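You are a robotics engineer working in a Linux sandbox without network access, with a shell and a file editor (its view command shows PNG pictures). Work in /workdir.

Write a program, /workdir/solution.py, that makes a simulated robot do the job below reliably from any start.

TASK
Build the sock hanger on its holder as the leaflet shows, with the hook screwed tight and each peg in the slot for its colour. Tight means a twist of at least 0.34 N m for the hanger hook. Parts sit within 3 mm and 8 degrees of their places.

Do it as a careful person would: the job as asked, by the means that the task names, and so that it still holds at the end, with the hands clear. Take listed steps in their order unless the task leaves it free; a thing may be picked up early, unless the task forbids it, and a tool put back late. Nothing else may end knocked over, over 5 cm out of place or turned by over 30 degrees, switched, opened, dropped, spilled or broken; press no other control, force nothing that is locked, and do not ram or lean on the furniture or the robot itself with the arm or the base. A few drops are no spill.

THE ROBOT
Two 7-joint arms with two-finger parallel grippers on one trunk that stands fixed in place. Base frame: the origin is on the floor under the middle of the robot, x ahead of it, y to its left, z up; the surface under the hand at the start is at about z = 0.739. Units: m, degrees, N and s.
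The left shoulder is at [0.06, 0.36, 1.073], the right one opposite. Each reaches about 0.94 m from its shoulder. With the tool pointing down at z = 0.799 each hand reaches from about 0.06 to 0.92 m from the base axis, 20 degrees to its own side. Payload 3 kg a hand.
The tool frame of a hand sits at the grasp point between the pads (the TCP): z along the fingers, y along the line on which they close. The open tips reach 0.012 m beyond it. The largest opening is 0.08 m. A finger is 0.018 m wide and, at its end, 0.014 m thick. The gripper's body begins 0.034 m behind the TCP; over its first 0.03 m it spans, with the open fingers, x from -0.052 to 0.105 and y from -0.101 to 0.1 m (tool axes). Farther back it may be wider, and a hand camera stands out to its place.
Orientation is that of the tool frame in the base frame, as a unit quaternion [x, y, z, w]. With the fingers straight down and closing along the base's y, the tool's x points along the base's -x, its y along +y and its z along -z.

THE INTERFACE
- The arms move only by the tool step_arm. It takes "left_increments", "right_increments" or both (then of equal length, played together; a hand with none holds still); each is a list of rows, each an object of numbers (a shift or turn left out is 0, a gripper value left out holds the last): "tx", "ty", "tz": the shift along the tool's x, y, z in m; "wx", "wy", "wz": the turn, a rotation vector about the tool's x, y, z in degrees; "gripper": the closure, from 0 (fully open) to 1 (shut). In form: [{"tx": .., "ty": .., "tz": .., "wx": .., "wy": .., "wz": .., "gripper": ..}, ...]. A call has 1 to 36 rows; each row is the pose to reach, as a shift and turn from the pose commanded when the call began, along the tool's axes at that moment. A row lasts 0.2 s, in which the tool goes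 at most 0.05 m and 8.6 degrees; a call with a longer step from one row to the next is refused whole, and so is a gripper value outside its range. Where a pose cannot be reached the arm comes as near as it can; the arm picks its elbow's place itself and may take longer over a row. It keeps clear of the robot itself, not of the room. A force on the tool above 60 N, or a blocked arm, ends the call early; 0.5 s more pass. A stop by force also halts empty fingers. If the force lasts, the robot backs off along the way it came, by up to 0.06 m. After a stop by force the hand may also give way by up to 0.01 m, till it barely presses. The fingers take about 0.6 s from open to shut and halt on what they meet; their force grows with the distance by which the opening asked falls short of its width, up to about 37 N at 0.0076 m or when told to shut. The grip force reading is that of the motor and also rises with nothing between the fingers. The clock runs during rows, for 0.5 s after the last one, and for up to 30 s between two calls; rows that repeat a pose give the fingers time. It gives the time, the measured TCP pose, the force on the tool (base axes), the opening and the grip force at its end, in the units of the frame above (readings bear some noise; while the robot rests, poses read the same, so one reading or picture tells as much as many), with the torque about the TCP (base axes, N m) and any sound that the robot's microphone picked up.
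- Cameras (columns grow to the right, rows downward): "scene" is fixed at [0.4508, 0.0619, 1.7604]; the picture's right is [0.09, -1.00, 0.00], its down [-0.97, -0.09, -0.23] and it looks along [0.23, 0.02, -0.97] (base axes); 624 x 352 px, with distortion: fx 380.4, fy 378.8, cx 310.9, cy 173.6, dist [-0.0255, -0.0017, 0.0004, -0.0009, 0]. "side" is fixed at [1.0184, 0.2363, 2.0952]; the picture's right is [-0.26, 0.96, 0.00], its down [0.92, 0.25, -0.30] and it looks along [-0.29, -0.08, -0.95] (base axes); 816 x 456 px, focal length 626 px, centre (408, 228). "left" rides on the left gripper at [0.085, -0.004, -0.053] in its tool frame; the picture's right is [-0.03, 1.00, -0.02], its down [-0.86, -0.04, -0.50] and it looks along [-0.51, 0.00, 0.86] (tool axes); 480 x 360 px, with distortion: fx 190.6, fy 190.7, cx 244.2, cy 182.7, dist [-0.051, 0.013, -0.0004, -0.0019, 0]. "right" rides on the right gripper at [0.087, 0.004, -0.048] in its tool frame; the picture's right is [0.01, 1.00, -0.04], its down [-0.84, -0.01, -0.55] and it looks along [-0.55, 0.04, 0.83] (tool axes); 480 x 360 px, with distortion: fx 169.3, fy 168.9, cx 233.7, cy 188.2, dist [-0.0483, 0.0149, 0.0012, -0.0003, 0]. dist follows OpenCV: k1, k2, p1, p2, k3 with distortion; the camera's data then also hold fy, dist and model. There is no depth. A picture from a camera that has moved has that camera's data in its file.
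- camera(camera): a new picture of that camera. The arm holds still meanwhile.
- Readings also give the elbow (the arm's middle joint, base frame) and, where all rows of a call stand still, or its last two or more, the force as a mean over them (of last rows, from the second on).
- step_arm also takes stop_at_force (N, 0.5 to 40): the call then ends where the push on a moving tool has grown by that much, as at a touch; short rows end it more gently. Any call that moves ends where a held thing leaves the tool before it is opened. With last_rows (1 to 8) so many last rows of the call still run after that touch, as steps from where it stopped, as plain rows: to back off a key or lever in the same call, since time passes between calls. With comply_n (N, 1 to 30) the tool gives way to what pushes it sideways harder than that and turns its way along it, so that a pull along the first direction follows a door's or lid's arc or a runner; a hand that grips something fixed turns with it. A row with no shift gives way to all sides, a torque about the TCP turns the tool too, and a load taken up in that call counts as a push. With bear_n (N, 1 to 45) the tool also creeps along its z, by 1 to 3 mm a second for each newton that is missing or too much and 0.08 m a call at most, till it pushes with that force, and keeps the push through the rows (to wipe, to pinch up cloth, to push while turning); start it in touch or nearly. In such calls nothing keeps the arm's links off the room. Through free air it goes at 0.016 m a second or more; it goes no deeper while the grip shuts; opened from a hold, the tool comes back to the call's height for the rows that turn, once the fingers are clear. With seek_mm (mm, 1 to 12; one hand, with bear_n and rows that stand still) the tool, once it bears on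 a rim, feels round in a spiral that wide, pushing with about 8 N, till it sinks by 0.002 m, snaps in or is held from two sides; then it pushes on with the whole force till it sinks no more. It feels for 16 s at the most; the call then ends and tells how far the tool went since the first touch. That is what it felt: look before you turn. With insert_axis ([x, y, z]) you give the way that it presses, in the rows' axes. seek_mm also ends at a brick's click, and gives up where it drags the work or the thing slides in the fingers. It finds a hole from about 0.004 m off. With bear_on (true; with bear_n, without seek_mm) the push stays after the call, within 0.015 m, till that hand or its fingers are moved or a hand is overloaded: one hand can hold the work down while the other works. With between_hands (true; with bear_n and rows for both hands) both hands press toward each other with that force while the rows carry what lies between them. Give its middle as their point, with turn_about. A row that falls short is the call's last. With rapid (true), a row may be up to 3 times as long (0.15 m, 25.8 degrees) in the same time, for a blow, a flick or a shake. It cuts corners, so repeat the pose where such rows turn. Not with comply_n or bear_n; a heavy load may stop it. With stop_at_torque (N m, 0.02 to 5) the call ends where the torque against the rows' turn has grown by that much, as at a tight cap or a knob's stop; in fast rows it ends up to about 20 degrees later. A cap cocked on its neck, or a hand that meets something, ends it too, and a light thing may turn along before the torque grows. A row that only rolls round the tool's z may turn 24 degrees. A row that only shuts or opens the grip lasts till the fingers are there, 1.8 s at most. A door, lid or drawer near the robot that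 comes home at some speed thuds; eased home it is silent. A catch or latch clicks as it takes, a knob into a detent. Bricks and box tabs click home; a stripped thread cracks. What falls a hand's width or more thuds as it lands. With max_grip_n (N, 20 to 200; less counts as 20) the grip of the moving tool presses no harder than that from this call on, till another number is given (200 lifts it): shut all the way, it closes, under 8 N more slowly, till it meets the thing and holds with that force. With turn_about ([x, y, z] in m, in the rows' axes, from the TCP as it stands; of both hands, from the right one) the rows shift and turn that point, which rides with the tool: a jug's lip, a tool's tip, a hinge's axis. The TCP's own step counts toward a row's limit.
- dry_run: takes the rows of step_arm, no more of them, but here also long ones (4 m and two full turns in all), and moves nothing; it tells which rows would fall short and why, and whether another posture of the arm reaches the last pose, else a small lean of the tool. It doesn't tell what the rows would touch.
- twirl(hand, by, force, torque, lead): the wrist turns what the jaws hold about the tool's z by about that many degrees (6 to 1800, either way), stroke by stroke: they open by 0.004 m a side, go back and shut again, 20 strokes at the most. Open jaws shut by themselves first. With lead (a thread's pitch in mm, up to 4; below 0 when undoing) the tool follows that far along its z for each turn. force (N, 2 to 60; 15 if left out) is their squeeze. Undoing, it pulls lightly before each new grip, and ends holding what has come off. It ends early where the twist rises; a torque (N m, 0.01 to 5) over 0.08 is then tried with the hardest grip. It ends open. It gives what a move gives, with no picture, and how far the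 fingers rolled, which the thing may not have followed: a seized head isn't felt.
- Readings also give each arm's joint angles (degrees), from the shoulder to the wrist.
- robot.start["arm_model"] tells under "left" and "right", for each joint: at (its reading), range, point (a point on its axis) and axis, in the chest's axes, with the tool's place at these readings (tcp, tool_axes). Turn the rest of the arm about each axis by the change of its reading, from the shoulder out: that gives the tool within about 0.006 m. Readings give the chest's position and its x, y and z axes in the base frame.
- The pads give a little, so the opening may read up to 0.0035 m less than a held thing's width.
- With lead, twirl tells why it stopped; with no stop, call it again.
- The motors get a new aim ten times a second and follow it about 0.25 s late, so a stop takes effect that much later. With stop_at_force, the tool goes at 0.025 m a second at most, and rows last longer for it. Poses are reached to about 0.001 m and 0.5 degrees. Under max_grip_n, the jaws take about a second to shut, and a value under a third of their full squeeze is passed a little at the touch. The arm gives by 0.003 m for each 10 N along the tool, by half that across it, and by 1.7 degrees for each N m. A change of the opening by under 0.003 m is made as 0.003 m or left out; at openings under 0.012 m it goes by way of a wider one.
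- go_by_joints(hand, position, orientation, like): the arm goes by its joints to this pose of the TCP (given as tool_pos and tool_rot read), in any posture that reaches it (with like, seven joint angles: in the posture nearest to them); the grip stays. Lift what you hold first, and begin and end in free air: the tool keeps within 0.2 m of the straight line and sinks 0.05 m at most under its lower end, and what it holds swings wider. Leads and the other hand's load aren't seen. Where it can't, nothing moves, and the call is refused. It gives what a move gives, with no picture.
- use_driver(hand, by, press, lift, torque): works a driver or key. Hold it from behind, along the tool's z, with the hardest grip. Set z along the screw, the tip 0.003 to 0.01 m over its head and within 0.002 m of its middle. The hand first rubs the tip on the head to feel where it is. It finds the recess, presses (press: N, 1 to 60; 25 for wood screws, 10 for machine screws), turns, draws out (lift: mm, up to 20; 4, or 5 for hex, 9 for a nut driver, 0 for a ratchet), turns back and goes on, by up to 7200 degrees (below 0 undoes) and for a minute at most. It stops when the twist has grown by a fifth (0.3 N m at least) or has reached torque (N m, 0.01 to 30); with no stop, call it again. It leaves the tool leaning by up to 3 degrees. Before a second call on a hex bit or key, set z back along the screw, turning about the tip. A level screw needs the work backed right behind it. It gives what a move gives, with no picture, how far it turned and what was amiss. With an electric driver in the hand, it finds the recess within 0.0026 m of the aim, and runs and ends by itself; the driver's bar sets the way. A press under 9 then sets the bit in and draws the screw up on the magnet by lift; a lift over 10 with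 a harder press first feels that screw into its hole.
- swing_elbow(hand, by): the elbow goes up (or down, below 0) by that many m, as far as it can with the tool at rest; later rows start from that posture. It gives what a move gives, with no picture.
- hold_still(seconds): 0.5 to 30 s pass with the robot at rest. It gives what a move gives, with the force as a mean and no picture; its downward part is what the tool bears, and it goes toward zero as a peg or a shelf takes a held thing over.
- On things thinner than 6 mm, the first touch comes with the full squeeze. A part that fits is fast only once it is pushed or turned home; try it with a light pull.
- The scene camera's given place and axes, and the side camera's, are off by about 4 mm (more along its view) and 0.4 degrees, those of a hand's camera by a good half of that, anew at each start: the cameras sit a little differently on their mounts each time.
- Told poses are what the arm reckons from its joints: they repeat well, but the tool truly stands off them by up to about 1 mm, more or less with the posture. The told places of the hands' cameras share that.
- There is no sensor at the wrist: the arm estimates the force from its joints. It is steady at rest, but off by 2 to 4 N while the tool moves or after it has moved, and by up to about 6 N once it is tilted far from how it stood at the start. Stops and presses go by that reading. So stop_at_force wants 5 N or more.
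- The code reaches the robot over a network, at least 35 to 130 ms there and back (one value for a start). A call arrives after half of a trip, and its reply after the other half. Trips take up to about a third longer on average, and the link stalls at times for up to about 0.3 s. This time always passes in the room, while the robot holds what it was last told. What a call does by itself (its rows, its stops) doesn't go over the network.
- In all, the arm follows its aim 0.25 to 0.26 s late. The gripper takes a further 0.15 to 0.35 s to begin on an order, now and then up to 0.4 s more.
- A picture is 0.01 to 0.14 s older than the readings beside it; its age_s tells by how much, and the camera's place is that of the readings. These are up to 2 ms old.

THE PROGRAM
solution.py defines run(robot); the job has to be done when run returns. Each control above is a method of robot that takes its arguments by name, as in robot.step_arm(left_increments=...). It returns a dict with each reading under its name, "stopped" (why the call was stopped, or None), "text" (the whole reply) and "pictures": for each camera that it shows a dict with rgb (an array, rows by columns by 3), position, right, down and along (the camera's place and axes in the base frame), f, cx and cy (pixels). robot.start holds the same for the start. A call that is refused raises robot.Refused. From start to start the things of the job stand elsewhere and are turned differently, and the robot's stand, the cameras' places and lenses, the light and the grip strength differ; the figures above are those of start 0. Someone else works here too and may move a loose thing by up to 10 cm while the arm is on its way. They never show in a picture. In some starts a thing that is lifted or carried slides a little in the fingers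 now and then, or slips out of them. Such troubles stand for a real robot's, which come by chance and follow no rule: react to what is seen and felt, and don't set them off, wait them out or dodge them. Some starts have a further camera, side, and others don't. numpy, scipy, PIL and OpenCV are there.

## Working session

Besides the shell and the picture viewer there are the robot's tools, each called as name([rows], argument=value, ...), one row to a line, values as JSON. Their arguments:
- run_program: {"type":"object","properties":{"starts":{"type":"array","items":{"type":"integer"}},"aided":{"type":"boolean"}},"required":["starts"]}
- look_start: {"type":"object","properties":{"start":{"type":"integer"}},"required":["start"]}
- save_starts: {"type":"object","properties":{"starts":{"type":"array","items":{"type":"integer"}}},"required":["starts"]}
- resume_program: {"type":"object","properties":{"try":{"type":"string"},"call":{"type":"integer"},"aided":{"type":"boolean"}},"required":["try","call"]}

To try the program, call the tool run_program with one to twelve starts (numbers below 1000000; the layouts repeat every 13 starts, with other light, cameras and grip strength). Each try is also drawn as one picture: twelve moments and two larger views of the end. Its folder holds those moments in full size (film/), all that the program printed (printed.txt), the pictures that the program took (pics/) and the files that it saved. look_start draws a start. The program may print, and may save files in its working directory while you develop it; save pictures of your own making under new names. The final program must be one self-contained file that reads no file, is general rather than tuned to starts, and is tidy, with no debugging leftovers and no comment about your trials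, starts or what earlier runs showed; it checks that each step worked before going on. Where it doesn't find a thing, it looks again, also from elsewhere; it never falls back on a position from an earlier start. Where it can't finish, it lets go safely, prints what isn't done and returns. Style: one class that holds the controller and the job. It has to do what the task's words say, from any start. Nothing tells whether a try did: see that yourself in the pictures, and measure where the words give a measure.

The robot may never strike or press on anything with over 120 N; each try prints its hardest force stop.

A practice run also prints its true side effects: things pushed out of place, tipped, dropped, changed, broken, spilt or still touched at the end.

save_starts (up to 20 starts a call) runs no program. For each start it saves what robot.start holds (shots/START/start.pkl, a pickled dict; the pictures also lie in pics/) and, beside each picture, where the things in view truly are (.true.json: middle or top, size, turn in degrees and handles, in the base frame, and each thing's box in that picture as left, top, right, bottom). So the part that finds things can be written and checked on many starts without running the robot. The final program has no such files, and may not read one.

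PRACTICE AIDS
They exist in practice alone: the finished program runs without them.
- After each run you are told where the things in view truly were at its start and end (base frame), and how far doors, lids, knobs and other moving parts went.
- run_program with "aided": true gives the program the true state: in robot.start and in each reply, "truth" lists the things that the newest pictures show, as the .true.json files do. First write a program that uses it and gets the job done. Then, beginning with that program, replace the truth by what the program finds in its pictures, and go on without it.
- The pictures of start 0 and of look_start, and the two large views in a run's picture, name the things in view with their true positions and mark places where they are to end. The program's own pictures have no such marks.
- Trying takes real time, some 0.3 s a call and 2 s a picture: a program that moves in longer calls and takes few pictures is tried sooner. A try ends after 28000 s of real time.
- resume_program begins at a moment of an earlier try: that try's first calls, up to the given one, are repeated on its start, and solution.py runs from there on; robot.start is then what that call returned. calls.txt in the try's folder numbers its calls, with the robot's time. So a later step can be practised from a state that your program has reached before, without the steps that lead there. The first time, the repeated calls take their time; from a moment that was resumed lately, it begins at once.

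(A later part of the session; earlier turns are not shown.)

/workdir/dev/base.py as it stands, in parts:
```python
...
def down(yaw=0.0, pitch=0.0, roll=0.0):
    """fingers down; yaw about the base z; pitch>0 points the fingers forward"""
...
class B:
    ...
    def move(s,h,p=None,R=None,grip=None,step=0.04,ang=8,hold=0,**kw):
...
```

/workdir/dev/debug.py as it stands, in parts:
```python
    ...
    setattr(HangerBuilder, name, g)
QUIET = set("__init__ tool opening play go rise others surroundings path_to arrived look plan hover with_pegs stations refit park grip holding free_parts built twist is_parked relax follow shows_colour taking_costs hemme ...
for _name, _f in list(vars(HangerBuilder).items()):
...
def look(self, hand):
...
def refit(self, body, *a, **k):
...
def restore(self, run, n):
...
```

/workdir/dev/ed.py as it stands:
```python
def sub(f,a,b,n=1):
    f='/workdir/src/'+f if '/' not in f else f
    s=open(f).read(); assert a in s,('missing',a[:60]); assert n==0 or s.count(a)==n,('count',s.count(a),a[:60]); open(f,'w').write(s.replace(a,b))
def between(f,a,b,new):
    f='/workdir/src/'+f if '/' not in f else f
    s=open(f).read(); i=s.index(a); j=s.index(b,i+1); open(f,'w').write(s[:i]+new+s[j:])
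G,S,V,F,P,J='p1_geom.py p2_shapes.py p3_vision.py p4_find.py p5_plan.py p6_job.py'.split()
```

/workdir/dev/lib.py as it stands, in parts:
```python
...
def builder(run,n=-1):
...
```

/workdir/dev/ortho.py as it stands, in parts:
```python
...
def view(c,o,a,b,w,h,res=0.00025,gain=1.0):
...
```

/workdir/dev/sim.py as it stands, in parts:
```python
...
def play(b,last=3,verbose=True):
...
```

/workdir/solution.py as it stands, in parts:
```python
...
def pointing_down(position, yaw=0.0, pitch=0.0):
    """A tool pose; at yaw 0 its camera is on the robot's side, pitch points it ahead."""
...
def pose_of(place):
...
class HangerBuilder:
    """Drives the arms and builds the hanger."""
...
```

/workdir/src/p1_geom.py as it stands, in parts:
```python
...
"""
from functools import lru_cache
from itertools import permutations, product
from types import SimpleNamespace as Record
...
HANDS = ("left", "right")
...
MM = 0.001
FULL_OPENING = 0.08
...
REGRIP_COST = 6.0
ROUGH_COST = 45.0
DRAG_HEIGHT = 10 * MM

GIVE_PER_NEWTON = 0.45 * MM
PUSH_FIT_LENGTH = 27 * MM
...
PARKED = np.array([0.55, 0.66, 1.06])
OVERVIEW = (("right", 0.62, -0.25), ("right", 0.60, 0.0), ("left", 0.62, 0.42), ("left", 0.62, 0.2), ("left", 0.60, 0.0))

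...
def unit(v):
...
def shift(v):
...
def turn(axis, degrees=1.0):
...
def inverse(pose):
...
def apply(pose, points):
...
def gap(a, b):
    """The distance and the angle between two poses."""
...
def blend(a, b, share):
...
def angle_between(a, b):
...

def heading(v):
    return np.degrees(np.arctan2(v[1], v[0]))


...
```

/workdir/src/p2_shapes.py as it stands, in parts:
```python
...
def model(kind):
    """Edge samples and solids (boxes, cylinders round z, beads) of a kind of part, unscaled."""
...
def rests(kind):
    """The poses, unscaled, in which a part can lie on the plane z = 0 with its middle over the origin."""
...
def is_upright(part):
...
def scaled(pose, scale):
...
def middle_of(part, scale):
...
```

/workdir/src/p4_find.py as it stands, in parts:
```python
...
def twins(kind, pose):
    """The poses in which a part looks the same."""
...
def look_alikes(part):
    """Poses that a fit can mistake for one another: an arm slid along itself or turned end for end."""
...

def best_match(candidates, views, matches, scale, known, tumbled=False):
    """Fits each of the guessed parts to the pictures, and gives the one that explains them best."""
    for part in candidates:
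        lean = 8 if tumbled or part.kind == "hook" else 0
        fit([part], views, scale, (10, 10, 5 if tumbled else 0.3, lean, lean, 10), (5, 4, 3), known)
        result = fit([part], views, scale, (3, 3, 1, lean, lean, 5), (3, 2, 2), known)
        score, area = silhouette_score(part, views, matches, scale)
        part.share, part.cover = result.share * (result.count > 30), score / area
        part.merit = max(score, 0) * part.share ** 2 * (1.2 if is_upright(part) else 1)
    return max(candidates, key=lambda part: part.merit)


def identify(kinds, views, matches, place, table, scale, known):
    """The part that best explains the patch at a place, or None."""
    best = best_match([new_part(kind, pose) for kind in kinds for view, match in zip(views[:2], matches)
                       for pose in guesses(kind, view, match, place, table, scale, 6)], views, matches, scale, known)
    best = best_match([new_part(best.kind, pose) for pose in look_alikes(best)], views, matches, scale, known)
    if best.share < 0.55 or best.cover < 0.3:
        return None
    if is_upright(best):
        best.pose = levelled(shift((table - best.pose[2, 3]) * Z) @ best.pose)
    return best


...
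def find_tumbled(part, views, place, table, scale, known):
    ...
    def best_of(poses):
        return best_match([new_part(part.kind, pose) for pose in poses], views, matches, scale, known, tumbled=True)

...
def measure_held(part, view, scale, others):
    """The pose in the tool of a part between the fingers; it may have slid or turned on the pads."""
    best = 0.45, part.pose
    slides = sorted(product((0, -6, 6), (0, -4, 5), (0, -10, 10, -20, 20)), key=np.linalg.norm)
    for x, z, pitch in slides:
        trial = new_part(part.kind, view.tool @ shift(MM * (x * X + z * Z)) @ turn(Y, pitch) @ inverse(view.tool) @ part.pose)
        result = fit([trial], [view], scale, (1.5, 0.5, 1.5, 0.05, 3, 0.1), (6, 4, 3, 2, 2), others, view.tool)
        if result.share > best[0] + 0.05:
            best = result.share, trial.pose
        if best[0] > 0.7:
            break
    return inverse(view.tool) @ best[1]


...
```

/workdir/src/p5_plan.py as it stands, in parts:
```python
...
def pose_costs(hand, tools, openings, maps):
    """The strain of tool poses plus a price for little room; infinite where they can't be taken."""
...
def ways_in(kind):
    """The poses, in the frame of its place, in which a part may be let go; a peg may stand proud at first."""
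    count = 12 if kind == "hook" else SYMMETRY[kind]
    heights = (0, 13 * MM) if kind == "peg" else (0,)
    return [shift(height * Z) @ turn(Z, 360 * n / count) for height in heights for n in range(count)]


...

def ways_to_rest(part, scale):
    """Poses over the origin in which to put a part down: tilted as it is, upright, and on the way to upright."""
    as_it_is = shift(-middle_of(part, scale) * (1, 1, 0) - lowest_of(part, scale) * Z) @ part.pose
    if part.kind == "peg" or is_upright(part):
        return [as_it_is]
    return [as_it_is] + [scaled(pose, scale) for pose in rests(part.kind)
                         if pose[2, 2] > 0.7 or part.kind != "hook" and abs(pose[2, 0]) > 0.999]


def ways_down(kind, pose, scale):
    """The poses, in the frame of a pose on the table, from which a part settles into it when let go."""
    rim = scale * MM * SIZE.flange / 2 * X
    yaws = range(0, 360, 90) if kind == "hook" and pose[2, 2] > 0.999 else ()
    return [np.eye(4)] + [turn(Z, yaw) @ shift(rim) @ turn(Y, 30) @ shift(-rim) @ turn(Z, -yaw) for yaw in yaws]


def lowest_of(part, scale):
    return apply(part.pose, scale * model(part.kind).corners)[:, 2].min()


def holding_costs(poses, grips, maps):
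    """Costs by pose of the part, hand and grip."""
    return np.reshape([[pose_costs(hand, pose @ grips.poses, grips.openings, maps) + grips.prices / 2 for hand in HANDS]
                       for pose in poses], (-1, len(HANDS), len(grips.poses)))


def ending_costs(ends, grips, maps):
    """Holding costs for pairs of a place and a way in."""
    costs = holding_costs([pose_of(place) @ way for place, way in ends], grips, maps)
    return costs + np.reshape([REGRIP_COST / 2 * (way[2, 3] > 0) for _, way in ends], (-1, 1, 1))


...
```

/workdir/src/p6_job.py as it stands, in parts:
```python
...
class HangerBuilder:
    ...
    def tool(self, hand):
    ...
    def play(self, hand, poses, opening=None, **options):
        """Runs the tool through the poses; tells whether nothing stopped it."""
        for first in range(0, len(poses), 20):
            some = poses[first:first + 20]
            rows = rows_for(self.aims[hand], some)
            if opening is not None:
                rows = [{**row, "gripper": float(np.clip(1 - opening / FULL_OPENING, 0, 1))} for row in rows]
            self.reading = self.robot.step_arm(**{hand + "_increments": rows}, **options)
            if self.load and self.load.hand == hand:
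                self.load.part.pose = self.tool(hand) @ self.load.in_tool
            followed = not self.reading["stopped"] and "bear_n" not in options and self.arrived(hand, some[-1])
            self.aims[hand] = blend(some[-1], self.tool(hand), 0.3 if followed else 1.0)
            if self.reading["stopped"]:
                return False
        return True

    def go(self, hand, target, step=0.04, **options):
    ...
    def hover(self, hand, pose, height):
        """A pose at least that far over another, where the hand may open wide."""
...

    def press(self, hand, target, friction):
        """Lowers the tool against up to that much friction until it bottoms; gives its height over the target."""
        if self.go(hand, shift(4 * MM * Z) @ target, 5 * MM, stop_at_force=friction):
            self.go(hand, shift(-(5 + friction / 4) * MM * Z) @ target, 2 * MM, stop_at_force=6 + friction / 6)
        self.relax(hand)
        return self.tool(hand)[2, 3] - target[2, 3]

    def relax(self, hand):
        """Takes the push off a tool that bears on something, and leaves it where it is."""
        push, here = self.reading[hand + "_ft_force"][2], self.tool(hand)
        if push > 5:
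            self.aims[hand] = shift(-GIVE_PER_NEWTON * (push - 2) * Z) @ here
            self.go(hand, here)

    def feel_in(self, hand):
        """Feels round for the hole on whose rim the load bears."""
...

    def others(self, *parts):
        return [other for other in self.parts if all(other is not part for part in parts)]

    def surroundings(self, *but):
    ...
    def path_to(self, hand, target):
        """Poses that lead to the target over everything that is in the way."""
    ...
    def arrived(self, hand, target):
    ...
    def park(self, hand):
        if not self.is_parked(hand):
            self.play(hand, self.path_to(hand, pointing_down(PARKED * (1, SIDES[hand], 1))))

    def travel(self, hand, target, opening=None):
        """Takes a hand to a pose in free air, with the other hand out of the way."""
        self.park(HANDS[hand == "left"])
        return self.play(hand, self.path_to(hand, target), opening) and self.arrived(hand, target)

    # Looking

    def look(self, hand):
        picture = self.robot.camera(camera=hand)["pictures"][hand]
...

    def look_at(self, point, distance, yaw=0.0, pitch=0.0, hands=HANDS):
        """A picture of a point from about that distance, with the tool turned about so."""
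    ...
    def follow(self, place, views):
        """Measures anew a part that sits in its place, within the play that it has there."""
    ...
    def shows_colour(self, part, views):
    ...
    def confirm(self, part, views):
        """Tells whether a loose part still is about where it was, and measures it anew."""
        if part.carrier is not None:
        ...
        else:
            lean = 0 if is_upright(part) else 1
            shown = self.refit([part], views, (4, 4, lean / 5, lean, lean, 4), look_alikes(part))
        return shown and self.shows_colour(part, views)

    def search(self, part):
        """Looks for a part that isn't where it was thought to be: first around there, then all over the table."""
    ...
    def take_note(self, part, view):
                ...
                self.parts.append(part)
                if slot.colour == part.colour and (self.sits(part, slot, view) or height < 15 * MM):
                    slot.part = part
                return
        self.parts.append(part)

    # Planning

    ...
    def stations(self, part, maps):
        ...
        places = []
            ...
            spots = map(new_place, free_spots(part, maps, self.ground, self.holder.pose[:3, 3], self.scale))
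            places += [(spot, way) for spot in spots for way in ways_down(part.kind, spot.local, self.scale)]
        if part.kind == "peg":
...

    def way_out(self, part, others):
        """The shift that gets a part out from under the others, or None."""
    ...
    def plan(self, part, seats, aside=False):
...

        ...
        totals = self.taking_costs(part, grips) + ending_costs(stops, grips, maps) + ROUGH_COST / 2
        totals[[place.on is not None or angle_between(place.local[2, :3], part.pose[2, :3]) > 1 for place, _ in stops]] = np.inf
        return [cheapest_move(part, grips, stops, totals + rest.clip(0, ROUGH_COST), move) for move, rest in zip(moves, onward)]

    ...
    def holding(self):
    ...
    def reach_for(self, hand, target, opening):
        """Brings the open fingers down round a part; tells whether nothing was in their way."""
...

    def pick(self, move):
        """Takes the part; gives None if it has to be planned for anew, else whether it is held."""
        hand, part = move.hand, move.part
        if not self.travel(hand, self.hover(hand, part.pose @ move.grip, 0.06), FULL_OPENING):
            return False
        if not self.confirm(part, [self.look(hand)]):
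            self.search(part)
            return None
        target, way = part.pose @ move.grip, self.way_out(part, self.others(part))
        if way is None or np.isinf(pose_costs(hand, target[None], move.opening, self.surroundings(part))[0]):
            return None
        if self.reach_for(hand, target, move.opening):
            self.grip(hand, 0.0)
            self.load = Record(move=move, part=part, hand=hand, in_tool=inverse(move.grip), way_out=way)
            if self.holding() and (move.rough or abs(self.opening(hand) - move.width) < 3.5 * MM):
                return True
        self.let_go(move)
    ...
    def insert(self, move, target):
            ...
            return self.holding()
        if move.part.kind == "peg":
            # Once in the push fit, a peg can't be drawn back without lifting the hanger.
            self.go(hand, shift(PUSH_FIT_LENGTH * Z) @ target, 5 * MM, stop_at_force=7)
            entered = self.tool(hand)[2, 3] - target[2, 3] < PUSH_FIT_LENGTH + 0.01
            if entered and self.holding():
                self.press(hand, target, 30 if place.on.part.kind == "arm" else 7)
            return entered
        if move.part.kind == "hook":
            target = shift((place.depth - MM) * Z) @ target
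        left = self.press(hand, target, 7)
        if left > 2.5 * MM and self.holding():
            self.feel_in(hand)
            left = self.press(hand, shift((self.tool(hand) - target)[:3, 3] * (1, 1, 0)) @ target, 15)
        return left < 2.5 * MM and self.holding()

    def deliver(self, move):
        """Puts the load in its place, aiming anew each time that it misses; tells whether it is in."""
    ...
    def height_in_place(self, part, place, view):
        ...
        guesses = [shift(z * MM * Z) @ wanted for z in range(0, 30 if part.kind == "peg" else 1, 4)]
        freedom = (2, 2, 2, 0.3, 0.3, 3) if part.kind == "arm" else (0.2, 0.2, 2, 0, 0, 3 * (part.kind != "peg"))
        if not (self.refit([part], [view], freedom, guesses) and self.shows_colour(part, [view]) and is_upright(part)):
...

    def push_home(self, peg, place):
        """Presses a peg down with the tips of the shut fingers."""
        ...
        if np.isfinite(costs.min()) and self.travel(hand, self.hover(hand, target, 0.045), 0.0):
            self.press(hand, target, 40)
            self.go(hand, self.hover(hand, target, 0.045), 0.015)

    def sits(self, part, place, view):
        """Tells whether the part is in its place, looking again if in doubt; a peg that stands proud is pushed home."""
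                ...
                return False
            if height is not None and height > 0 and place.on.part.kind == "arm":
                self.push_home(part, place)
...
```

```bash
cd /workdir && cp -r src src_v020 && cat > /tmp/e.py <<'EOF'
exec(open('/workdir/dev/ed.py').read())
# moving
sub(J,'''            followed = not self.reading["stopped"] and "bear_n" not in options and self.arrived(hand, some[-1])
            self.aims[hand] = blend(some[-1], self.tool(hand), 0.3 if followed else 1.0)
            if self.reading["stopped"]:
                return False
''','''            followed = "stop_at_force" in options or "bear_n" not in options and self.arrived(hand, some[-1])
            if self.reading["stopped"] or not followed:
                self.aims[hand] = self.tool(hand)
                return False
            self.aims[hand] = blend(some[-1], self.tool(hand), 0.3)
''')
between(J,'    def press(self, hand, target, friction):','    def relax(','''    def height_over(self, hand, target):
        return self.tool(hand)[2, 3] - target[2, 3]

    def push(self, hand):
        return self.reading[hand + "_ft_force"][2]

    def press(self, hand, target, force):
        """Lowers the tool until it bottoms, with about that force at most; tells whether it reached the target."""
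        free = self.go(hand, shift(4 * MM * Z) @ target, 5 * MM, stop_at_force=force)
        for _ in range(3):
            if free and self.height_over(hand, target) > MM:
                deeper = shift(-(self.height_over(hand, target) + 6 * MM) * Z) @ self.aims[hand]
                free = self.go(hand, deeper, 2 * MM, stop_at_force=float(np.clip(force - self.push(hand), 7, force)))
        self.relax(hand)
        return self.height_over(hand, target) < 2.5 * MM

''')
sub(J,'''push, here = self.reading[hand + "_ft_force"][2], self.tool(hand)''','''push, here = self.push(hand), self.tool(hand)''')
sub(J,'''    def others(self, *parts):''','''    def work_in(self, hand, target, force):
        """Presses the tool down to the target, feeling for the way where it catches; tells whether it got there."""
        if self.press(hand, target, force):
            return True
        if self.load and not self.holding():
            return False
        self.feel_in(hand)
        return self.press(hand, shift((self.tool(hand) - target)[:3, 3] * (1, 1, 0)) @ target, max(force, 15))

    def others(self, *parts):''')
between(J,'    def travel(self','    # Looking','''    def straighten(self, hand):
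        """Gives an arm its plain posture again if its elbow has wandered far to the side."""
        if abs(self.reading[hand + "_joint angles"][2]) > 55:
            self.park(hand)
            pose = {name: list(self.reading[hand + key]) for name, key in (("position", "_tool_pos"), ("orientation", "_tool_rot"))}
            with suppress(self.robot.Refused):
                self.reading = self.robot.go_by_joints(hand=hand, like=PARKED_JOINTS, **pose)
                self.aims[hand] = self.tool(hand)

    def travel(self, hand, target, opening=None):
        """Takes a hand to a pose in free air, with the other hand out of the way; an empty one feels its way down."""
        self.park(HANDS[hand == "left"])
        if self.load is None:
            self.straighten(hand)
        descent = 0 if self.load else max(self.table + CLEAR_HEIGHT - target[2, 3], 0)
        if self.play(hand, self.path_to(hand, shift(descent * Z) @ target), opening) and descent:
            self.go(hand, target, 5 * MM, stop_at_force=12)
        return self.arrived(hand, target)

''')
sub(G,'from functools import lru_cache\n','from contextlib import suppress\nfrom functools import lru_cache\n')
sub(G,'OVERVIEW = ','PARKED_JOINTS = [-31, 5, 0, 113, 0, 61, -31]\nOVERVIEW = ')
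sub(G,'DRAG_HEIGHT = 10 * MM\n','DRAG_HEIGHT = 10 * MM\nCLEAR_HEIGHT = 0.14\n')
# confirm
sub(J,'''            shown = self.refit([part], views, (4, 4, lean / 5, lean, lean, 4), look_alikes(part))
        return shown and self.shows_colour(part, views)
''','''            guesses = look_alikes(part) if abs(part.pose[2, 2]) > 0.7 else None
            shown = self.refit([part], views, (4, 4, lean / 5, lean, lean, 4), guesses)
        in_shade = part.kind == "arm" and abs(part.pose[2, 0]) > 0.9
        return shown and (in_shade or self.shows_colour(part, views))
''')
between(J,'    def pick(self, move):','        if self.reach_for(hand, target, move.opening):','''    def pick(self, move):
        """Takes the part; gives None if it has to be planned for anew, else whether it is held."""
        hand, part = move.hand, move.part
        above = self.hover(hand, part.pose @ move.grip, 0.06)
        if self.travel(hand, above, FULL_OPENING) and not self.confirm(part, [self.look(hand)]):
            if not self.confirm(part, [self.look_at(middle_of(part, self.scale), 0.2, yaw) for yaw in (-45, 45)]):
                self.search(part)
                return None
            self.travel(hand, above, FULL_OPENING)
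        if not self.arrived(hand, above):
            return False
        target, way = part.pose @ move.grip, self.way_out(part, self.others(part))
        cost = pose_costs(hand, target[None], move.opening, self.surroundings(part))[0]
        if way is None or np.isinf(cost) or gap(above, target)[1] > 20:
            return None
''')
between(J,'''        if move.part.kind == "peg":
            # Once''','    def deliver(','''        if move.part.kind == "peg":
            # Once in the push fit, a peg can't be drawn back without lifting the hanger.
            if not self.go(hand, shift(PUSH_FIT_LENGTH * Z) @ target, 5 * MM, stop_at_force=7) and self.holding():
                self.feel_in(hand)
            entered = self.height_over(hand, target) < place.depth - 0.02
            if entered and self.holding():
                self.press(hand, target, 36 if place.on.part.kind == "arm" else 7)
            return entered
        if move.part.kind == "hook":
            target = shift((place.depth - MM) * Z) @ target
        return self.work_in(hand, target, 7) and self.holding()

''')
between(J,'''        freedom = (2, 2, 2, 0.3, 0.3, 3) if part.kind == "arm"''','    def push_home(','''        freedom = {"arm": (2, 2, 2, 0.3, 0.3, 3), "peg": (0.2, 0.2, 2, 0, 0, 0)}.get(part.kind, (0.2, 0.2, 2, 0, 0, 3))
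        if not (self.refit([part], [view], freedom, guesses) and self.shows_colour(part, [view]) and is_upright(part)):
            return None
        return part.pose[2, 3] - wanted[2, 3]

''')
sub(J,'''            self.press(hand, target, 40)
''','''            self.work_in(hand, target, 40)
''')
sub(J,'''if height is not None and height > 0 and place.on.part.kind == "arm":''','''if place.on.part.kind == "arm" and (height is not None or yaw):''')
sub(J,'''                if slot.colour == part.colour and (self.sits(part, slot, view) or height < 15 * MM):
''','''                if slot.colour == part.colour and self.sits(part, slot, view):
''')
sub(J,'ways_down(part.kind, spot.local, self.scale)','ways_down(part, spot.local, self.scale)')
sub(J,'''        totals[[place.on is not None or angle_between(place.local[2, :3], part.pose[2, :3]) > 1 for place, _ in stops]] = np.inf
''','''        totals[[place.on is not None or tilt_between(place.local @ way, part.pose) > 3 for place, way in stops]] = np.inf
''')
sub(G,'def heading(v):','''def tilt_between(a, b):
    """How much two poses of a part differ in which way is up."""
    return angle_between(a[2, :3], b[2, :3])


def heading(v):''')
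between(P,'def ways_to_rest(','def lowest_of(','''def ways_to_rest(part, scale):
    """Poses over the origin in which to put a part down: about as it lies, upright, and on the way to upright."""
    poses = [scaled(pose, scale) for pose in rests(part.kind)]
    nearest = min((twin for pose in poses for twin in twins(part.kind, pose)), key=lambda pose: tilt_between(pose, part.pose))
    if part.kind == "peg" or nearest[2, 2] > 0.999:
        return [nearest]
    return [nearest] + [pose for pose in poses if pose[2, 2] > 0.7 or part.kind != "hook" and abs(pose[2, 0]) > 0.999]


def ways_down(part, rest, scale):
    """The poses, in the frame of a resting pose, from which a part settles into it when let go."""
    shape, ups, ways = model(part.kind), [rest[2, :3]], []
    if 3 < tilt_between(rest, part.pose) <= tilt_between(ways_to_rest(part, scale)[0], part.pose) + 1:
        ups.append(part.pose[2, :3])
    if part.kind == "hook" and rest[2, 2] > 0.999:
        ups += [apply(turn(Z, yaw) @ turn(Y, 30), Z) for yaw in range(0, 360, 90)]
    for up in ups:
        corners = scale * (shape.corners - shape.middle)
        rise = (corners @ ups[0]).min() - (corners @ up).min()
        tilt = turn(unit(np.cross(up, ups[0])), angle_between(up, ups[0]))
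        ways.append(shift(scale * shape.middle + rise * ups[0]) @ tilt @ shift(-scale * shape.middle))
    return ways


''')
sub(P,'''np.reshape([REGRIP_COST / 2 * (way[2, 3] > 0) for _, way in ends], (-1, 1, 1))''','''np.reshape([300 * np.linalg.norm(way[:3, 3]) for _, way in ends], (-1, 1, 1))''')
sub(P,'''"""Holding costs for pairs of a place and a way in."""''','''"""Holding costs for pairs of a place and a way in, plus a price for letting go short of the place."""''')
sub(P,'heights = (0, 13 * MM) if','heights = (0, 9 * MM, 14 * MM) if')
# finding
sub(F,'def best_match(candidates, views, matches, scale, known, tumbled=False):','def best_match(candidates, views, matches, table, scale, known, tumbled=False):')
sub(F,'''        part.share, part.cover = result.share * (result.count > 30), score / area
''','''        part.share = result.share * (result.count > 30 and lowest_of(part, scale) > table - 5 * MM)
        part.cover = score / area
''')
sub(F,'views, matches, scale, known)','views, matches, table, scale, known)',2)
sub(F,'views, matches, scale, known, tumbled=True)','views, matches, table, scale, known, tumbled=True)')
sub(F,'''    best = 0.45, part.pose
''','''    best, play = (0.45, part.pose), 2 if part.kind == "peg" else 0.07
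''')
sub(F,'(1.5, 0.5, 1.5, 0.05, 3, 0.1)','(1.5, 0.5, 1.5, play, 3, play)')
EOF
python /tmp/e.py && sed -i 's/QUIET = set("__init__ /QUIET = set("__init__ height_over push straighten /' dev/debug.py && cat dev/sim.py && python - <<'EOF'
import re,glob,numpy as np
for f in sorted(glob.glob('/workdir/runs/020*/log.txt')):
    q=[(m[1],[int(x) for x in m[2].split()]) for m in re.finditer(r'#\d+ +([lr]) .*? q \[([^\]]*)\]',open(f).read())]
    print(f[-16:-8],[ (h,np.percentile([abs(x[2]) for k,x in q if k==h],[50,90,100]).round()) for h in 'lr'])
EOF
```

```text
"""teleport simulation of the planner: sim.py STEPS RUN... | sim.py STEPS rand FIRST COUNT"""
from lib import *
def prepared(run):
    N=len(glob.glob(f'/workdir/runs/{run}/v*.pkl'))
    for n in range(13,N):
        b=builder(run,n)
        if b.ground is not None: break
    b.ground=table_top(b.parts,b.holder.pose[:3,3],b.scale)
    return b
def random_layout(seed):
    r=np.random.default_rng(seed); U=r.uniform
    b=HangerBuilder.__new__(HangerBuilder); b.table=U(.728,.75); b.scale=U(.96,1.04); b.failed_moves=[]; b.lost=[]
    F=shift((U(.69,.75),U(-.11,.17),b.table))@turn(Z,U(-8,8))
    b.holder=new_part('holder',F@turn(Z,45+U(-8,8)))
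    b.leaflet=new_part('leaflet',F@shift((U(.19,.3),U(0,.1),0))@turn(Z,U(-4,4))@turn(Y,30))
    b.parts=[b.holder,b.leaflet]
    def free(p,m=1):
        pts=apply(p.pose,b.scale*part_points(p.kind)); return depth_in(relief(b.parts,b.table,b.scale)[m],pts).max()<0.5*MM
    for dx,yaw in ((.11,U(-35,35)),(-.09,U(-15,15))):
        for k in range(99):
            p=new_part('rack',F@shift((dx+U(-.03,.03),U(-.29,-.19),0))@turn(Z,90+yaw))
            if free(p): break
        b.parts+=[p]+[new_part('peg',pl,c,p) for pl,c in zip(rack_places(p.pose,b.scale),r.permutation(list(PEG_TINTS)*2))]
    for kind in ['hub','hook']+['arm']*4:
        rest=[x for x in rests(kind) if (x[2,2]>.999 if kind!='hook' else abs(x[2,0])>.9)]
        while True:
            p=new_part(kind,F@shift((U(-.19,.2),U(-.09,.44),0))@turn(Z,U(0,360))@scaled(rest[r.integers(len(rest))],b.scale),'white' if kind=='arm' else 'teal')
            if free(p,0) and apply(inverse(F)@p.pose,part_points(kind))[:,0].min()>-.21 and np.linalg.norm(middle_of(p,1)[:2]-SHOULDER[:2])<0.87: break
        b.parts.append(p)
    b.ground=np.zeros(np.int32(cells_of(AREA[1])),np.uint8)
    cv2.fillConvexPoly(b.ground,cv2.convexHull(np.int32(cells_of(apply(F,[(x,y,0) for x in (-.17,.3) for y in (-.58,.58)]))[:,::-1])),1)
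    return b
def play(b,last=3,verbose=True):
    steps=b.lay_out(['yellow','blue','red']); b.seats=sum(steps,[]); out=[]; t=time.time(); ok=True
    for seats in steps[:last]:
        for _ in range(12):
            empty=[s for s in seats if s.part is None]
            if not empty: break
            m=b.next_move(empty)
            if m is None: break
            w=b.way_out(m.part,b.others(m.part)); m.part.pose=pose_of(m.place); m.part.carrier=None
            if m.place.on is not None:
                m.place.part=m.part
                if m.part.kind=='peg': m.part.carrier=m.place.on.part
            out.append('%s%s%s%.0f%s'%(m.part.kind[:2],m.hand[0].upper(),'~' if m.rough else '',m.cost,('' if hasattr(m.place,'name') else '>')+('x' if w.any() else '')))
        if any(s.part is None for s in seats):
            ok=False; out.append('FAIL '+' '.join(ps(p.pose) for p in b.others(*[s.part for s in b.seats]) if p.kind in ('hub','arm','hook'))); break
    print(' '.join(out),'[%.0fs]'%(time.time()-t),flush=True); return ok
def topview(b,extra=(),tool=None,opening=0.03,t=''):
    h=relief(b.parts+list(extra),b.table,b.scale)[0]-b.table
    im=cv2.applyColorMap(np.uint8(np.clip(h/0.12,0,1)*255),cv2.COLORMAP_TURBO)[...,::-1].copy(); im[h<1e-3]=40; im[(h<1e-3)&(b.ground==0)]=0
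    for s in (1,-1):
        for r in (796,880): cv2.circle(im,tuple(np.int32(cells_of(SHOULDER*(1,s,1))[::-1]).tolist()),r,(90,90,160))
    if tool is not None:
        p,sp,_=hand_points(); p=apply(tool,p+np.outer(sp*opening,Y))
        for c in np.int32(cells_of(p)): cv2.circle(im,(int(c[1]),int(c[0])),1,(255,255,255),-1)
    return label(cv2.resize(im[60:660][::-1,::-1],None,fx=.27,fy=.27,interpolation=cv2.INTER_AREA),t)
if __name__=='__main__':
    if sys.argv[2]=='rand':
        for s in range(int(sys.argv[3]),int(sys.argv[3])+int(sys.argv[4])):
            print(s,end=' '); play(random_layout(s),int(sys.argv[1]))
    else:
        for run in sys.argv[2:]:
            print(run[-7:],end=' '); play(prepared(run),int(sys.argv[1]))
0_start1 [('l', array([15., 34., 43.])), ('r', array([ 20.,  33., 101.]))]
_start10 [('l', array([12., 25., 55.])), ('r', array([24., 48., 64.]))]
0_start2 [('l', array([22., 26., 28.])), ('r', array([ 5., 20., 26.]))]
0_start3 [('l', array([15., 39., 48.])), ('r', array([ 6., 26., 35.]))]
0_start5 [('l', array([ 15., 117., 162.])), ('r', array([14., 35., 46.]))]
0_start7 [('l', array([28., 62., 81.])), ('r', array([38., 50., 56.]))]
0_start8 [('l', array([17., 48., 86.])), ('r', array([16., 19., 35.]))]
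0_start9 [('l', array([10., 30., 37.])), ('r', array([26., 42., 53.]))]
```

```bash
cd /workdir && cat > /tmp/e.py <<'EOF'
exec(open('/workdir/dev/ed.py').read())
between(P,'def ways_down(','def lowest_of(','''def ways_down(part, rest, scale):
    """The poses, in the frame of a resting pose, from which a part tips into it when let go."""
    corners, ups, ways = scale * model(part.kind).corners, [rest[2, :3]], []
    if 3 < tilt_between(rest, part.pose) < tilt_between(ways_to_rest(part, scale)[0], part.pose) + 1:
        ups.append(part.pose[2, :3])
    if part.kind == "hook" and rest[2, 2] > 0.999:
        ups += [apply(turn(Z, yaw) @ turn(Y, 30), Z) for yaw in range(0, 360, 90)]
    for up in ups:
        pivot = corners[np.argmin(corners @ up)]
        tilt = turn(unit(np.cross(up, ups[0])), angle_between(up, ups[0]))
        ways.append(shift(pivot + np.min((corners - pivot) @ ups[0]) * ups[0]) @ tilt @ shift(-pivot))
    return ways


''')
sub(J,'''                    slot.part = part
                return
''','''                    slot.part = part
                elif slot.colour is not None and height < 15 * MM:
                    raise RuntimeError(f"a {part.colour} peg is stuck halfway in a slot")
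                return
''')
EOF
python /tmp/e.py; cd dev; (OMP_NUM_THREADS=1 python sim.py 6 020_start3 020_start10 020_start1 020_start2 020_start5 > /tmp/s1.txt 2>&1 &) ; OMP_NUM_THREADS=1 timeout 560 python sim.py 6 020_start7 020_start8 020_start9 019_start19 018_start0 018_start4; cat /tmp/s1.txt; grep -n "^50[0-9] \|^49[5-9] " ../runs/020_start3/calls.txt | cut -c1-100; ../dev/ln 020_start3 1 1 2>/dev/null; sed -n 1085,1110p ../runs/020_start3/log.txt | cut -c1-120
```

```text
_start7 hoL~57> huL0 arL3 arL0 arL0 arL0 hoL13> hoL0 peL4 peL3 peR3 peL1 peL7 peR6 peR1 peL0 peR5 peL4 peR2 peL0 [79s]
_start8 huL3 arL3 arL3 arL2 arL0 hoL18> hoL0 peR5 peL4 peL1 peL1 peL8 peR7 peL1 peR0 peL3 peR3 peR0 peL0 [64s]
_start9 arR~35> arR~45> huL7 arR4 arL1 arR1 arR1 hoL15> hoR2 peL3 peR2 peR2 peR1 peR4 peR3 peR1 peR0 peR3 peR0 peR0 peR0 [63s]
start19 arL11> huL3 arL3 arL1 arL0 arL0 hoL14> hoL0 peR4 peL3 peL1 peR1 peR4 peR1 peR1 peL1 peR3 peL0 peR0 peR0 [67s]
_start0 _start3 huL2 arL1 arL1 arL6 arL1 hoL26> hoL13> hoL0 peR4 peR3 peR2 peL1 peR5 peR2 peL1 peR0 peR3 peL3 peL3 peR1 [87s]
start10 arL~34> arL~46> huL1 arR6 arR3 arL0 arL0 hoL14> hoR0 peR4 peR3 peR3 peR2 peR7 peR1 peR1 peR1 peR6 peR1 peR0 peR0 [60s]
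_start1 huR0 arL7 arL1 arL0 hoL~50> arL5 hoL13> hoL0 peR3 peR3 peL2 peR1 peR5 peL2 peR1 peR0 peR4 peR3 peL1 peR0 [68s]
495:495 875.8 s camera
496:496 888.7 s step_arm
497:497 891.0 s step_arm
498:498 891.1 s camera
499:499 892.8 s step_arm
500:500 893.8 s step_arm
501:501 896.0 s step_arm
502:502 897.0 s step_arm
503:503 899.2 s step_arm
504:504 902.2 s step_arm
505:505 902.3 s camera
506:506 903.7 s step_arm
507:507 906.7 s step_arm
508:508 908.3 s step_arm
509:509 910.0 s step_arm
    pick move[6.0 right peg/blue(827.3 -152.9 812.9|y58.8 t0.0) grip(0.0 0.0 16.0|y120.0 t160.0) end(788.4 8.5 838.4|y13
      travel right (827.3 -152.9 888.8|y178.8 t160.0) 0.08
        #496  r 20r g80  [ 787.6 -105.5  927.1] F [-0.1, 0.3, -1.1] Tz -0.08 w80.1/0 q [ 16  41   4  82 -11  42 -18] t88
        #497  r 8r g80  [ 826.6 -153.4  889.1] F [0.4, -2.4, -1.5] Tz 0.08 w80.1/0 q [20 47 -5 80 -3 33 21] t891  
      =travel True 
      PIC 76 right
      confirm peg/blue(827.3 -152.9 812.9|y58.8 t0.0) [view76]
        refit rack 0.87 n296 /1 d [-0.   0.3 -0. ] [ 0.  -0.  -0.1] (824.1 -203.2 732.1|y58.6 t0.0) 
      =confirm True 
      reach_for right (827.4 -152.6 828.8|y178.6 t160.0) 0.02782
        #499  r 1r g28  [ 826.6 -153.4  889.3] F [0.1, -2.3, -1.1] Tz 0.07 w28.3/0 q [20 47 -5 80 -3 33 21] t893  
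        #500  r 2r   [ 827.3 -152.6  868.5] F [0.0, -0.3, 2.0] Tz -0.04 w28.3/0 q [20 49 -5 79 -3 31 21] t894  
        #501  r 8r  {'stop_at_force': 9} [ 826.9 -152.5  829.7] F [0.3, -1.6, 0.0] Tz 0.09 w28.3/0 q [20 54 -5 78 -3 28 
      =reach_for True 
      #502  r 1r g0  [ 826.9 -152.5  829.6] F [0.6, -1.5, -0.1] Tz 0.09 w17.9/42 q [20 54 -5 78 -3 28 21] t897  
    =pick True 
    lift_out move[6.0 right peg/blue(827.4 -152.6 812.9|y58.6 t0.0) grip(0.0 0.0 16.0|y120.0 t160.0) end(788.4 8.5 838.4
      #503  r 8r   [ 827.  -152.6  913.6] F [-0.7, -2.0, -1.3] Tz 0.04 w17.9/42 q [20 45 -5 80 -3 35 21] t899  
    deliver move[6.0 right peg/blue(827.0 -152.7 897.6|y58.6 t0.2) grip(0.0 0.0 16.0|y120.0 t160.0) end(788.4 8.5 838.4|
      aim move[6.0 right peg/blue(827.0 -152.7 897.6|y58.6 t0.2) grip(0.0 0.0 16.0|y120.0 t160.0) end(788.4 8.5 838.4|y1
        travel right (788.4 8.5 936.5|y-103.1 t160.0)
          #504  r 12r   [788.2   8.  937. ] F [0.4, -2.8, -0.3] Tz 0.03 w17.9/42 q [ 10  55  23  61  -2  54 -53] t902  
        =travel True 
        PIC 77 right
        held peg 0.92 n65 /1 d [ 0.2 -0.  -0.3] [-0.4  0.1  0. ] (788.4 8.1 920.7|y136.7 t0.3) TRUE d[ 0.8  0.9 -2.2] y1
        refit arm 0.91 n247 /8 d [-1.4 -1.7 -0. ] [ 0.   0.  -0.4] (779.9 13.5 802.2|y-43.5 t0.0) TRUE d[ 0.1  0.5 -1.8]Traceback (most recent call last):
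  File "/workdir/dev/sim.py", line 64, in <module>
    print(run[-7:],end=' '); play(prepared(run),int(sys.argv[1]))
                                  ~~~~~~~~^^^^^
  File "/workdir/dev/sim.py", line 8, in prepared
    b.ground=table_top(b.parts,b.holder.pose[:3,3],b.scale)
                       ^
UnboundLocalError: cannot access local variable 'b' where it is not associated with a value
```

```bash
cd /workdir && cat > dev/x.py <<'EOF'

_build = HangerBuilder.build
def build(self):
    if self.reading["time_s"] < 1: return _build(self)
    restore(self, "020_start3", 78); self.aims = {h: self.tool(h) for h in HANDS}
    place = [s for s in self.seats if s.name == "blue peg of arm 4"][0]
    part = min((p for p in self.parts if p.kind == "peg"), key=lambda p: gap(p.pose, shift(0.02 * Z) @ pose_of(place))[0])
    print(self.sits(part, place, self.look("right")))
    self.reading["right_joint angles"] = [0, 0, 90]; self.straighten("right"); self.park("right")
    self.reading["left_joint angles"] = [0, 0, 90]; self.straighten("left")
    self.travel("left", pointing_down((0.65, 0.4, self.table + 0.08)))
HangerBuilder.build = build
EOF
cat src/p*.py dev/debug.py dev/x.py > solution.py
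```

```text
(no output)
```

resume_program(try="020_start3", call=516, aided=true)

```text
start 3: the program ran to its end; ended at 966 s after 24 calls; force stops 0; side effects: none; picture: runs/021_start3/film.png
truly, at the start (base frame, m): hanger hub middle [0.835, 0.515, 0.758], turned -158.0 degrees; hanger arm middle [0.884, 0.251, 0.742], turned -165.0 degrees; hanger arm middle [0.635, 0.142, 0.742], turned 175.0 degrees; hanger arm middle [0.669, 0.292, 0.742], turned 12.0 degrees; hanger arm middle [0.784, 0.345, 0.742], turned -76.0 degrees; hanger peg middle [0.603, -0.166, 0.78], turned 74.0 degrees; hanger peg middle [0.624, -0.265, 0.78], turned 74.0 degrees; hanger peg middle [0.804, -0.192, 0.78], turned 59.0 degrees; hanger peg middle [0.636, -0.222, 0.78], turned 74.0 degrees; hanger peg middle [0.781, -0.23, 0.78], turned -119.0 degrees; hanger peg middle [0.591, -0.209, 0.78], turned 74.0 degrees; hanger peg middle [0.828, -0.153, 0.78], turned 59.0 degrees; hanger peg middle [0.821, -0.255, 0.78], turned 59.0 degrees; hanger peg middle [0.648, -0.178, 0.78], turned 74.0 degrees; hanger peg middle [0.868, -0.178, 0.78], turned 59.0 degrees; hanger peg middle [0.578, -0.252, 0.78], turned 74.0 degrees
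truly, at the end (base frame, m): hanger hub middle [0.72, 0.074, 0.811], turned 136.0 degrees; hanger arm middle [0.657, 0.131, 0.812], turned 138.0 degrees; hanger arm middle [0.779, 0.133, 0.812], turned 45.0 degrees; hanger arm middle [0.662, 0.012, 0.812], turned -133.0 degrees; hanger arm middle [0.783, 0.018, 0.812], turned -41.0 degrees; hanger peg middle [0.765, 0.033, 0.793], turned 139.0 degrees; hanger peg middle [0.675, 0.115, 0.793], turned 139.0 degrees; hanger peg middle [0.678, 0.03, 0.792], turned -133.0 degrees; hanger peg middle [0.763, 0.117, 0.793], turned 46.0 degrees; hanger peg middle [0.781, -0.23, 0.78], turned -120.0 degrees; hanger peg middle [0.59, -0.209, 0.78], turned 74.0 degrees; hanger peg middle [0.793, 0.012, 0.793], turned 139.0 degrees; hanger peg middle [0.821, -0.254, 0.78], turned 58.0 degrees; hanger peg middle [0.648, -0.178, 0.78], turned 74.0 degrees; hanger peg middle [0.868, -0.177, 0.78], turned 59.0 degrees; hanger peg middle [0.578, -0.252, 0.78], turned 74.0 degrees
True
```

```bash
cd /workdir && dev/ln 021_start3 1 80 200 | grep -v "travel\|refit arm"; cat src/p*.py dev/debug.py > solution.py
```

```text
PIC 0 right
 height_in_place peg/blue(787.7 7.1 848.7|y136.4 t0.4) blue peg of arm 4 view0
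 refit peg 0.57 n51 /8 d [ 1.7 3.3 -10.9] [ 0.5 0.5 -177.8] (789.4 10.4 837.8|y-41.4 t0.0) TRUE d[0.6 2.6 0.8] y139.0 t8
 =height_in_place 0.01239 
 push_home peg/blue(789.4 10.4 837.8|y-41.4 t0.0) blue peg of arm 4
 #2 r 12r g0 [786.2 10.5 894.2] F [-1.9, -2.1, 0.9] Tz 0.13 w0.0/33 q [28 54 0 65 -4 46 20] t923 
 work_in right (786.1 10.0 847.9|y-170.0 t165.0) 40
 #3 r 9r {'saf': 40} [786.7 11.2 863. ] F [-5.5, -2.9, 15.9] Tz 0.05 w0.0/33 q [28 57 -1 64 -5 43 21] t925 
 #4 r 11r {'saf': 24.1} [786. 14.3 850.4] F [-8.1, -0.9, 25.6] Tz 0.11 w0.0/33 q [28 58 -1 64 -5 42 21] t928 
 #5 r 5r {'saf': 14.399999999999999} [786.3 14.5 849. ] F [-12.2, -3.5, 37.3] Tz 0.13 w0.0/32 q [28 58 -1 64 -5 42 21] t930 
 #6 r 4r {'saf': 7.0} [787. 15.2 849.4] F [-1.8, -2.5, 4.0] Tz 0.13 w0.0/33 q [28 58 -1 64 -5 42 21] t931 STOP r4 force
 =press True 
 =work_in True 
 #7 r 3r [786.6 9. 891. ] F [-1.6, -2.0, -0.2] Tz -0.01 w0.0/32 q [28 54 -1 66 -5 45 20] t933 
 look_at [0.7892 0.0105 0.8254] 0.16 0
 #8 r 2r g80 [778.6 10.4 913.1] F [0.7, -2.3, -2.1] Tz -0.07 w80.1/0 q [29 54 -2 59 -2 56 29] t934 
 PIC 1 right
 height_in_place peg/blue(789.4 10.4 837.8|y-41.4 t0.0) blue peg of arm 4 view1
 refit peg 0.55 n44 /8 d [0. 0. 0.] [ 0. 0. -0.] (789.4 10.4 837.8|y-41.4 t0.0) TRUE d[ 3.6 0.6 -12.2] y139.0 t6
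 push_home peg/blue(789.4 10.4 837.8|y-41.4 t0.0) blue peg of arm 4
 #10 r 2r g0 [787.6 9.9 892. ] F [0.1, 0.2, -1.5] Tz -0.01 w0.0/29 q [28 54 -1 65 -5 46 21] t936 
 work_in right (787.0 10.5 847.9|y-170.0 t165.0) 40
 #11 r 9r {'saf': 40} [786.9 10.3 850.9] F [-1.1, -1.3, 0.7] Tz 0.09 w0.0/28 q [28 58 -1 64 -5 42 21] t939 
 #12 r 5r {'saf': 39.3} [787.5 10.7 849.3] F [-1.5, -2.4, 10.5] Tz 0.08 w0.0/29 q [28 58 0 64 -5 42 21] t941 
 #13 r 4r {'saf': 29.5} [787.6 10.9 849.1] F [-5.6, -5.0, 20.5] Tz 0.16 w0.0/29 q [28 58 0 64 -5 42 21] t942 
 #14 r 4r {'saf': 19.5} [788.6 11.3 849.2] F [-9.0, -6.8, 30.9] Tz 0.23 w0.0/29 q [28 59 0 63 -5 42 20] t944 
 #15 r 1r [788.3 11. 849.3] F [-0.9, -2.5, 13.0] Tz 0.15 w0.0/29 q [28 58 -1 64 -5 42 21] t944 
 =press True 
 =work_in True 
 #16 r 3r [786. 10.4 884.6] F [0.9, 0.5, -1.5] Tz -0.06 w0.0/29 q [28 55 -1 64 -5 46 21] t946 
 look_at [0.7901 0.0111 0.8254] 0.16 60
 #17 r 11r g80 [774.4 -15. 893.5] F [-0.4, 0.7, 0.9] Tz 0.04 w79.8/0 q [ 15 53 13 66 -6 52 -32] t948 
 PIC 2 right
 height_in_place peg/blue(789.4 10.4 837.8|y-41.4 t0.0) blue peg of arm 4 view2
 refit peg 0.59 n53 /8 d [ 0.6 0.8 -12.1] [-0. -0. 0.8] (789.9 11.3 825.8|y-40.6 t0.0) TRUE d[ 3.1 0.7 -1.2] y139.0 t6
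 =height_in_place 0.0003207 
=sits True 
#19 r 18r [ 548.7 -658.7 1061. ] F [0.8, -1.4, -0.8] Tz 0.07 w79.8/0 q [-21 4 -9 114 0 60 -32] t954 
#20 go_by_joints r 1r {'hand': 'right', 'like': [-31, 5, 0, 113, 0, 61, -31], 'position': [0.5487, -0.6587, 1.061], 'orientation': [0.0, 1.0, -0.001, 0.002]} [ 548.7 -658.2 1060.7] F [0.5, -0.8, -1.4]
#21 go_by_joints l 1r {'hand': 'left', 'like': [-31, 5, 0, 113, 0, 61, -31], 'position': [0.5532, 0.6598, 1.0626], 'orientation': [0.003, 1.0, 0.001, -0.003]} [ 553. 660.2 1062.3] F [-1.8, 0.4, 0.4] T
 #22 l 9r [650.6 398.9 872.8] F [-1.1, -1.4, -0.7] Tz -0.13 w28.3/0 q [-11 23 7 118 -4 38 0] t960 
 #23 l 13r {'saf': 12} [650.3 399.3 813.3] F [-2.3, -0.6, 0.5] Tz 0.0 w28.3/0 q [-10 30 6 117 -6 31 0] t963 
#24 l 10r [ 550.1 659.9 1059.9] F [-0.7, -1.2, -1.1] Tz 0.06 w28.3/0 q [-29 5 -1 113 0 61 -31] t966 
```

```bash
cd /workdir/dev && cat yaws.py; ls ../runs/020_start9 | grep -v "^v"; OMP_NUM_THREADS=1 python - <<'EOF'
from lib import *
for run in ['020_start9','020_start10','020_start3']:
    b=builder(run)
    if run=='020_start9': print([x for x in b.truth if 'peg' not in x['name'] and 'arm' not in x['name']])
    print([(x.get('tilt')) for x in b.truth if 'peg' in x['name']])
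    H=inverse(b.holder.pose)
    for k in('hub','arm','peg'):
        P=[apply(H,x['centre'])*1000 for x in b.truth if k in x['name']]
        P=[apply(turn(Z,-90*round(heading(p)/90)),p) for p in sorted(P,key=lambda p:(round(heading(p)/90)%4,np.hypot(*p[:2])))]
        print(k,' '.join('(%.1f %.1f %.1f)'%tuple(p) for p in P))
EOF
```

```text
from lib import *
for run in sys.argv[1:]:
    N=len(glob.glob(f'/workdir/runs/{run}/v*.pkl')); last=None; print(run)
    for n in range(N):
        d=load(run,n); out={}
        if not d.parts or not d.truth: continue
        h=d.parts[0].pose; y0=heading(h[:3,0])
        for x in d.truth:
            r=np.array(x['centre'])-h[:3,3]
            if 'arm' in x['name'] and 0.07<r[2]<0.085: k=int(round(wrapped(heading(r)-y0)/90))%4; out[k]=int(round(wrapped(x['yaw']-y0-90*k)))
            if 'hub' in x['name'] and r[2]>0.05: out['h']=int(round(wrapped(x['yaw']-y0,90)))
        s=[out.get(k,'.') for k in ('h',0,1,2,3)]
        pegs=sum('peg' in x['name'] and np.linalg.norm((np.array(x['centre'])-h[:3,3])[:2])<0.135 for x in d.truth)
        if s!=last: print('%d p%d:'%(n,pegs),' '.join('%s'%a for a in s),end=' | ')
        last=s
    print()
calls.txt
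film
film.png
log.txt
pics
printed.txt
solution.py
[{'name': 'hanger hub', 'centre': [0.702, -0.099, 0.807], 'size': [0.05, 0.05, 0.051], 'yaw': 38.0, 'tilt': 0, 'foot_top_z': [0.781, 0.832]}]
[0, 0, 0, 0, 0, 0, 0, 0, 1, 0, 0]
hub (0.5 -0.1 75.9)
arm (79.1 -0.4 76.9) (80.5 -0.6 76.9) (80.2 -0.6 76.9) (78.8 -0.4 76.9)
peg (57.1 -0.5 57.9) (88.3 -0.2 57.9) (120.3 -0.5 57.9) (58.5 -0.7 57.9) (89.8 -1.8 57.9) (121.1 -1.5 57.9) (58.2 -0.6 57.9) (90.2 -1.0 57.9) (56.8 -0.5 57.9) (88.0 -0.2 57.9) (120.0 -0.5 57.9)
[1, 1, 1, 0, 0, 0, 0, 5, 0, 1, 2]
hub (0.3 -0.2 79.1)
arm (83.2 -0.6 80.1) (83.3 -1.1 80.1) (82.0 -0.6 80.1) (81.8 1.4 80.1)
peg (59.8 -0.0 61.1) (94.6 -1.3 62.1) (125.1 -1.4 61.1) (59.9 -0.6 61.1) (93.3 -1.9 61.1) (58.7 -1.4 61.1) (91.2 -0.7 61.1) (125.3 -1.3 61.1) (59.1 1.3 61.1) (91.0 1.3 61.1) (124.3 1.4 61.1)
[0, 0, 0, 0, 1, 0, 6, 4, 0, 0, 0]
hub (1.0 0.7 78.9)
arm (84.5 -1.0 79.9) (83.5 0.7 79.9) (85.2 0.3 79.9) (84.8 0.1 79.9)
peg (60.5 -0.1 60.9) (94.4 -0.7 60.9) (127.7 -0.7 60.9) (60.9 0.2 60.9) (94.1 0.2 60.9) (126.6 0.9 60.9) (61.2 -0.2 59.9) (95.8 -0.1 60.9) (61.5 0.3 60.9) (96.1 1.7 69.9) (127.9 0.3 60.9)
```

```bash
cd /workdir/dev && cat > u7.py <<'EOF'
from lib import *
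import re
for run in sys.argv[1:]:
    out=[]
    for l in open(f'/workdir/runs/{run}/log.txt'):
        m=re.match(r' *height_in_place peg/\w+\(.*\) (\w+ peg of arm \d) view(\d+)',l)
        if not m: continue
        b=builder(run,int(m[2])); place=[s for s in b.seats if s.name==m[1]][0]; v=b.view
        part=min((p for p in b.parts if p.kind=='peg'),key=lambda p:gap(p.pose,shift(.01*Z)@pose_of(place))[0])
        if gap(part.pose,pose_of(place))[0]>.028: continue
        b.follow(place.on,[v]); w=pose_of(place)
        x=min((x for x in b.truth if 'peg' in x['name']),key=lambda x:np.linalg.norm(x['centre'][:2]-w[:2,3]))
        ok=b.refit([part],[v],(.3,.3,2,2,2,0),[shift(z*MM*Z)@w for z in range(0,30,4)],-5*MM*Z)
        out.append('%s/%.1f%s'%(x['tilt'],angle_between(part.pose[:3,2],Z),'' if ok else '!')+'(%.1f)'%((part.pose[2,3]-w[2,3])*1000))
    print(run,' '.join(out))
EOF
OMP_NUM_THREADS=1 python u7.py 020_start3 020_start9 020_start10 020_start8 021_start3
```

```text
020_start3 0/0.3(-0.3) 0/0.1(0.5) 0/0.5(-0.3) 0/0.8(-0.2) 0/0.7(23.2) 8/0.0!(23.3) 8/3.5(12.9) 8/2.9(0.8) 7/3.1(8.0) 7/2.0(7.8) 7/0.0!(11.4) 1/0.6(-0.8) 0/1.0(-0.5) 4/1.4(0.8) 4/3.1(1.1) 0/0.1(-0.0) 0/0.2(-0.5) 0/0.9(-0.5) 4/1.9(0.3)
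020_start9 0/0.6(0.2) 0/0.4(-0.1) 0/1.4(0.8) 0/0.1(0.1) 0/0.6(-0.1) 0/0.3(-0.3) 0/0.2(-0.2) 0/0.6(2.0) 0/0.1(-0.0) 0/0.3(-0.3) 1/0.7(0.0) 0/0.9(-0.4) 0/2.2(-0.2)
020_start10 1/0.4(0.3) 1/0.8(0.3) 0/1.3(0.2) 1/0.5(1.0) 1/1.9(2.8) 5/5.4(1.1) 0/0.2(-0.4) 0/1.1(-0.4) 0/1.3(-0.6) 0/1.1(-1.9) 0/0.2(-0.2) 1/0.8(-0.7) 0/0.9(-0.4) 2/1.9(0.1)
020_start8 1/0.8(0.0) 0/0.6(0.2) 1/0.0(0.4)
021_start3 8/2.0(12.0) 6/4.9(0.3) 6/1.8(0.3)
```

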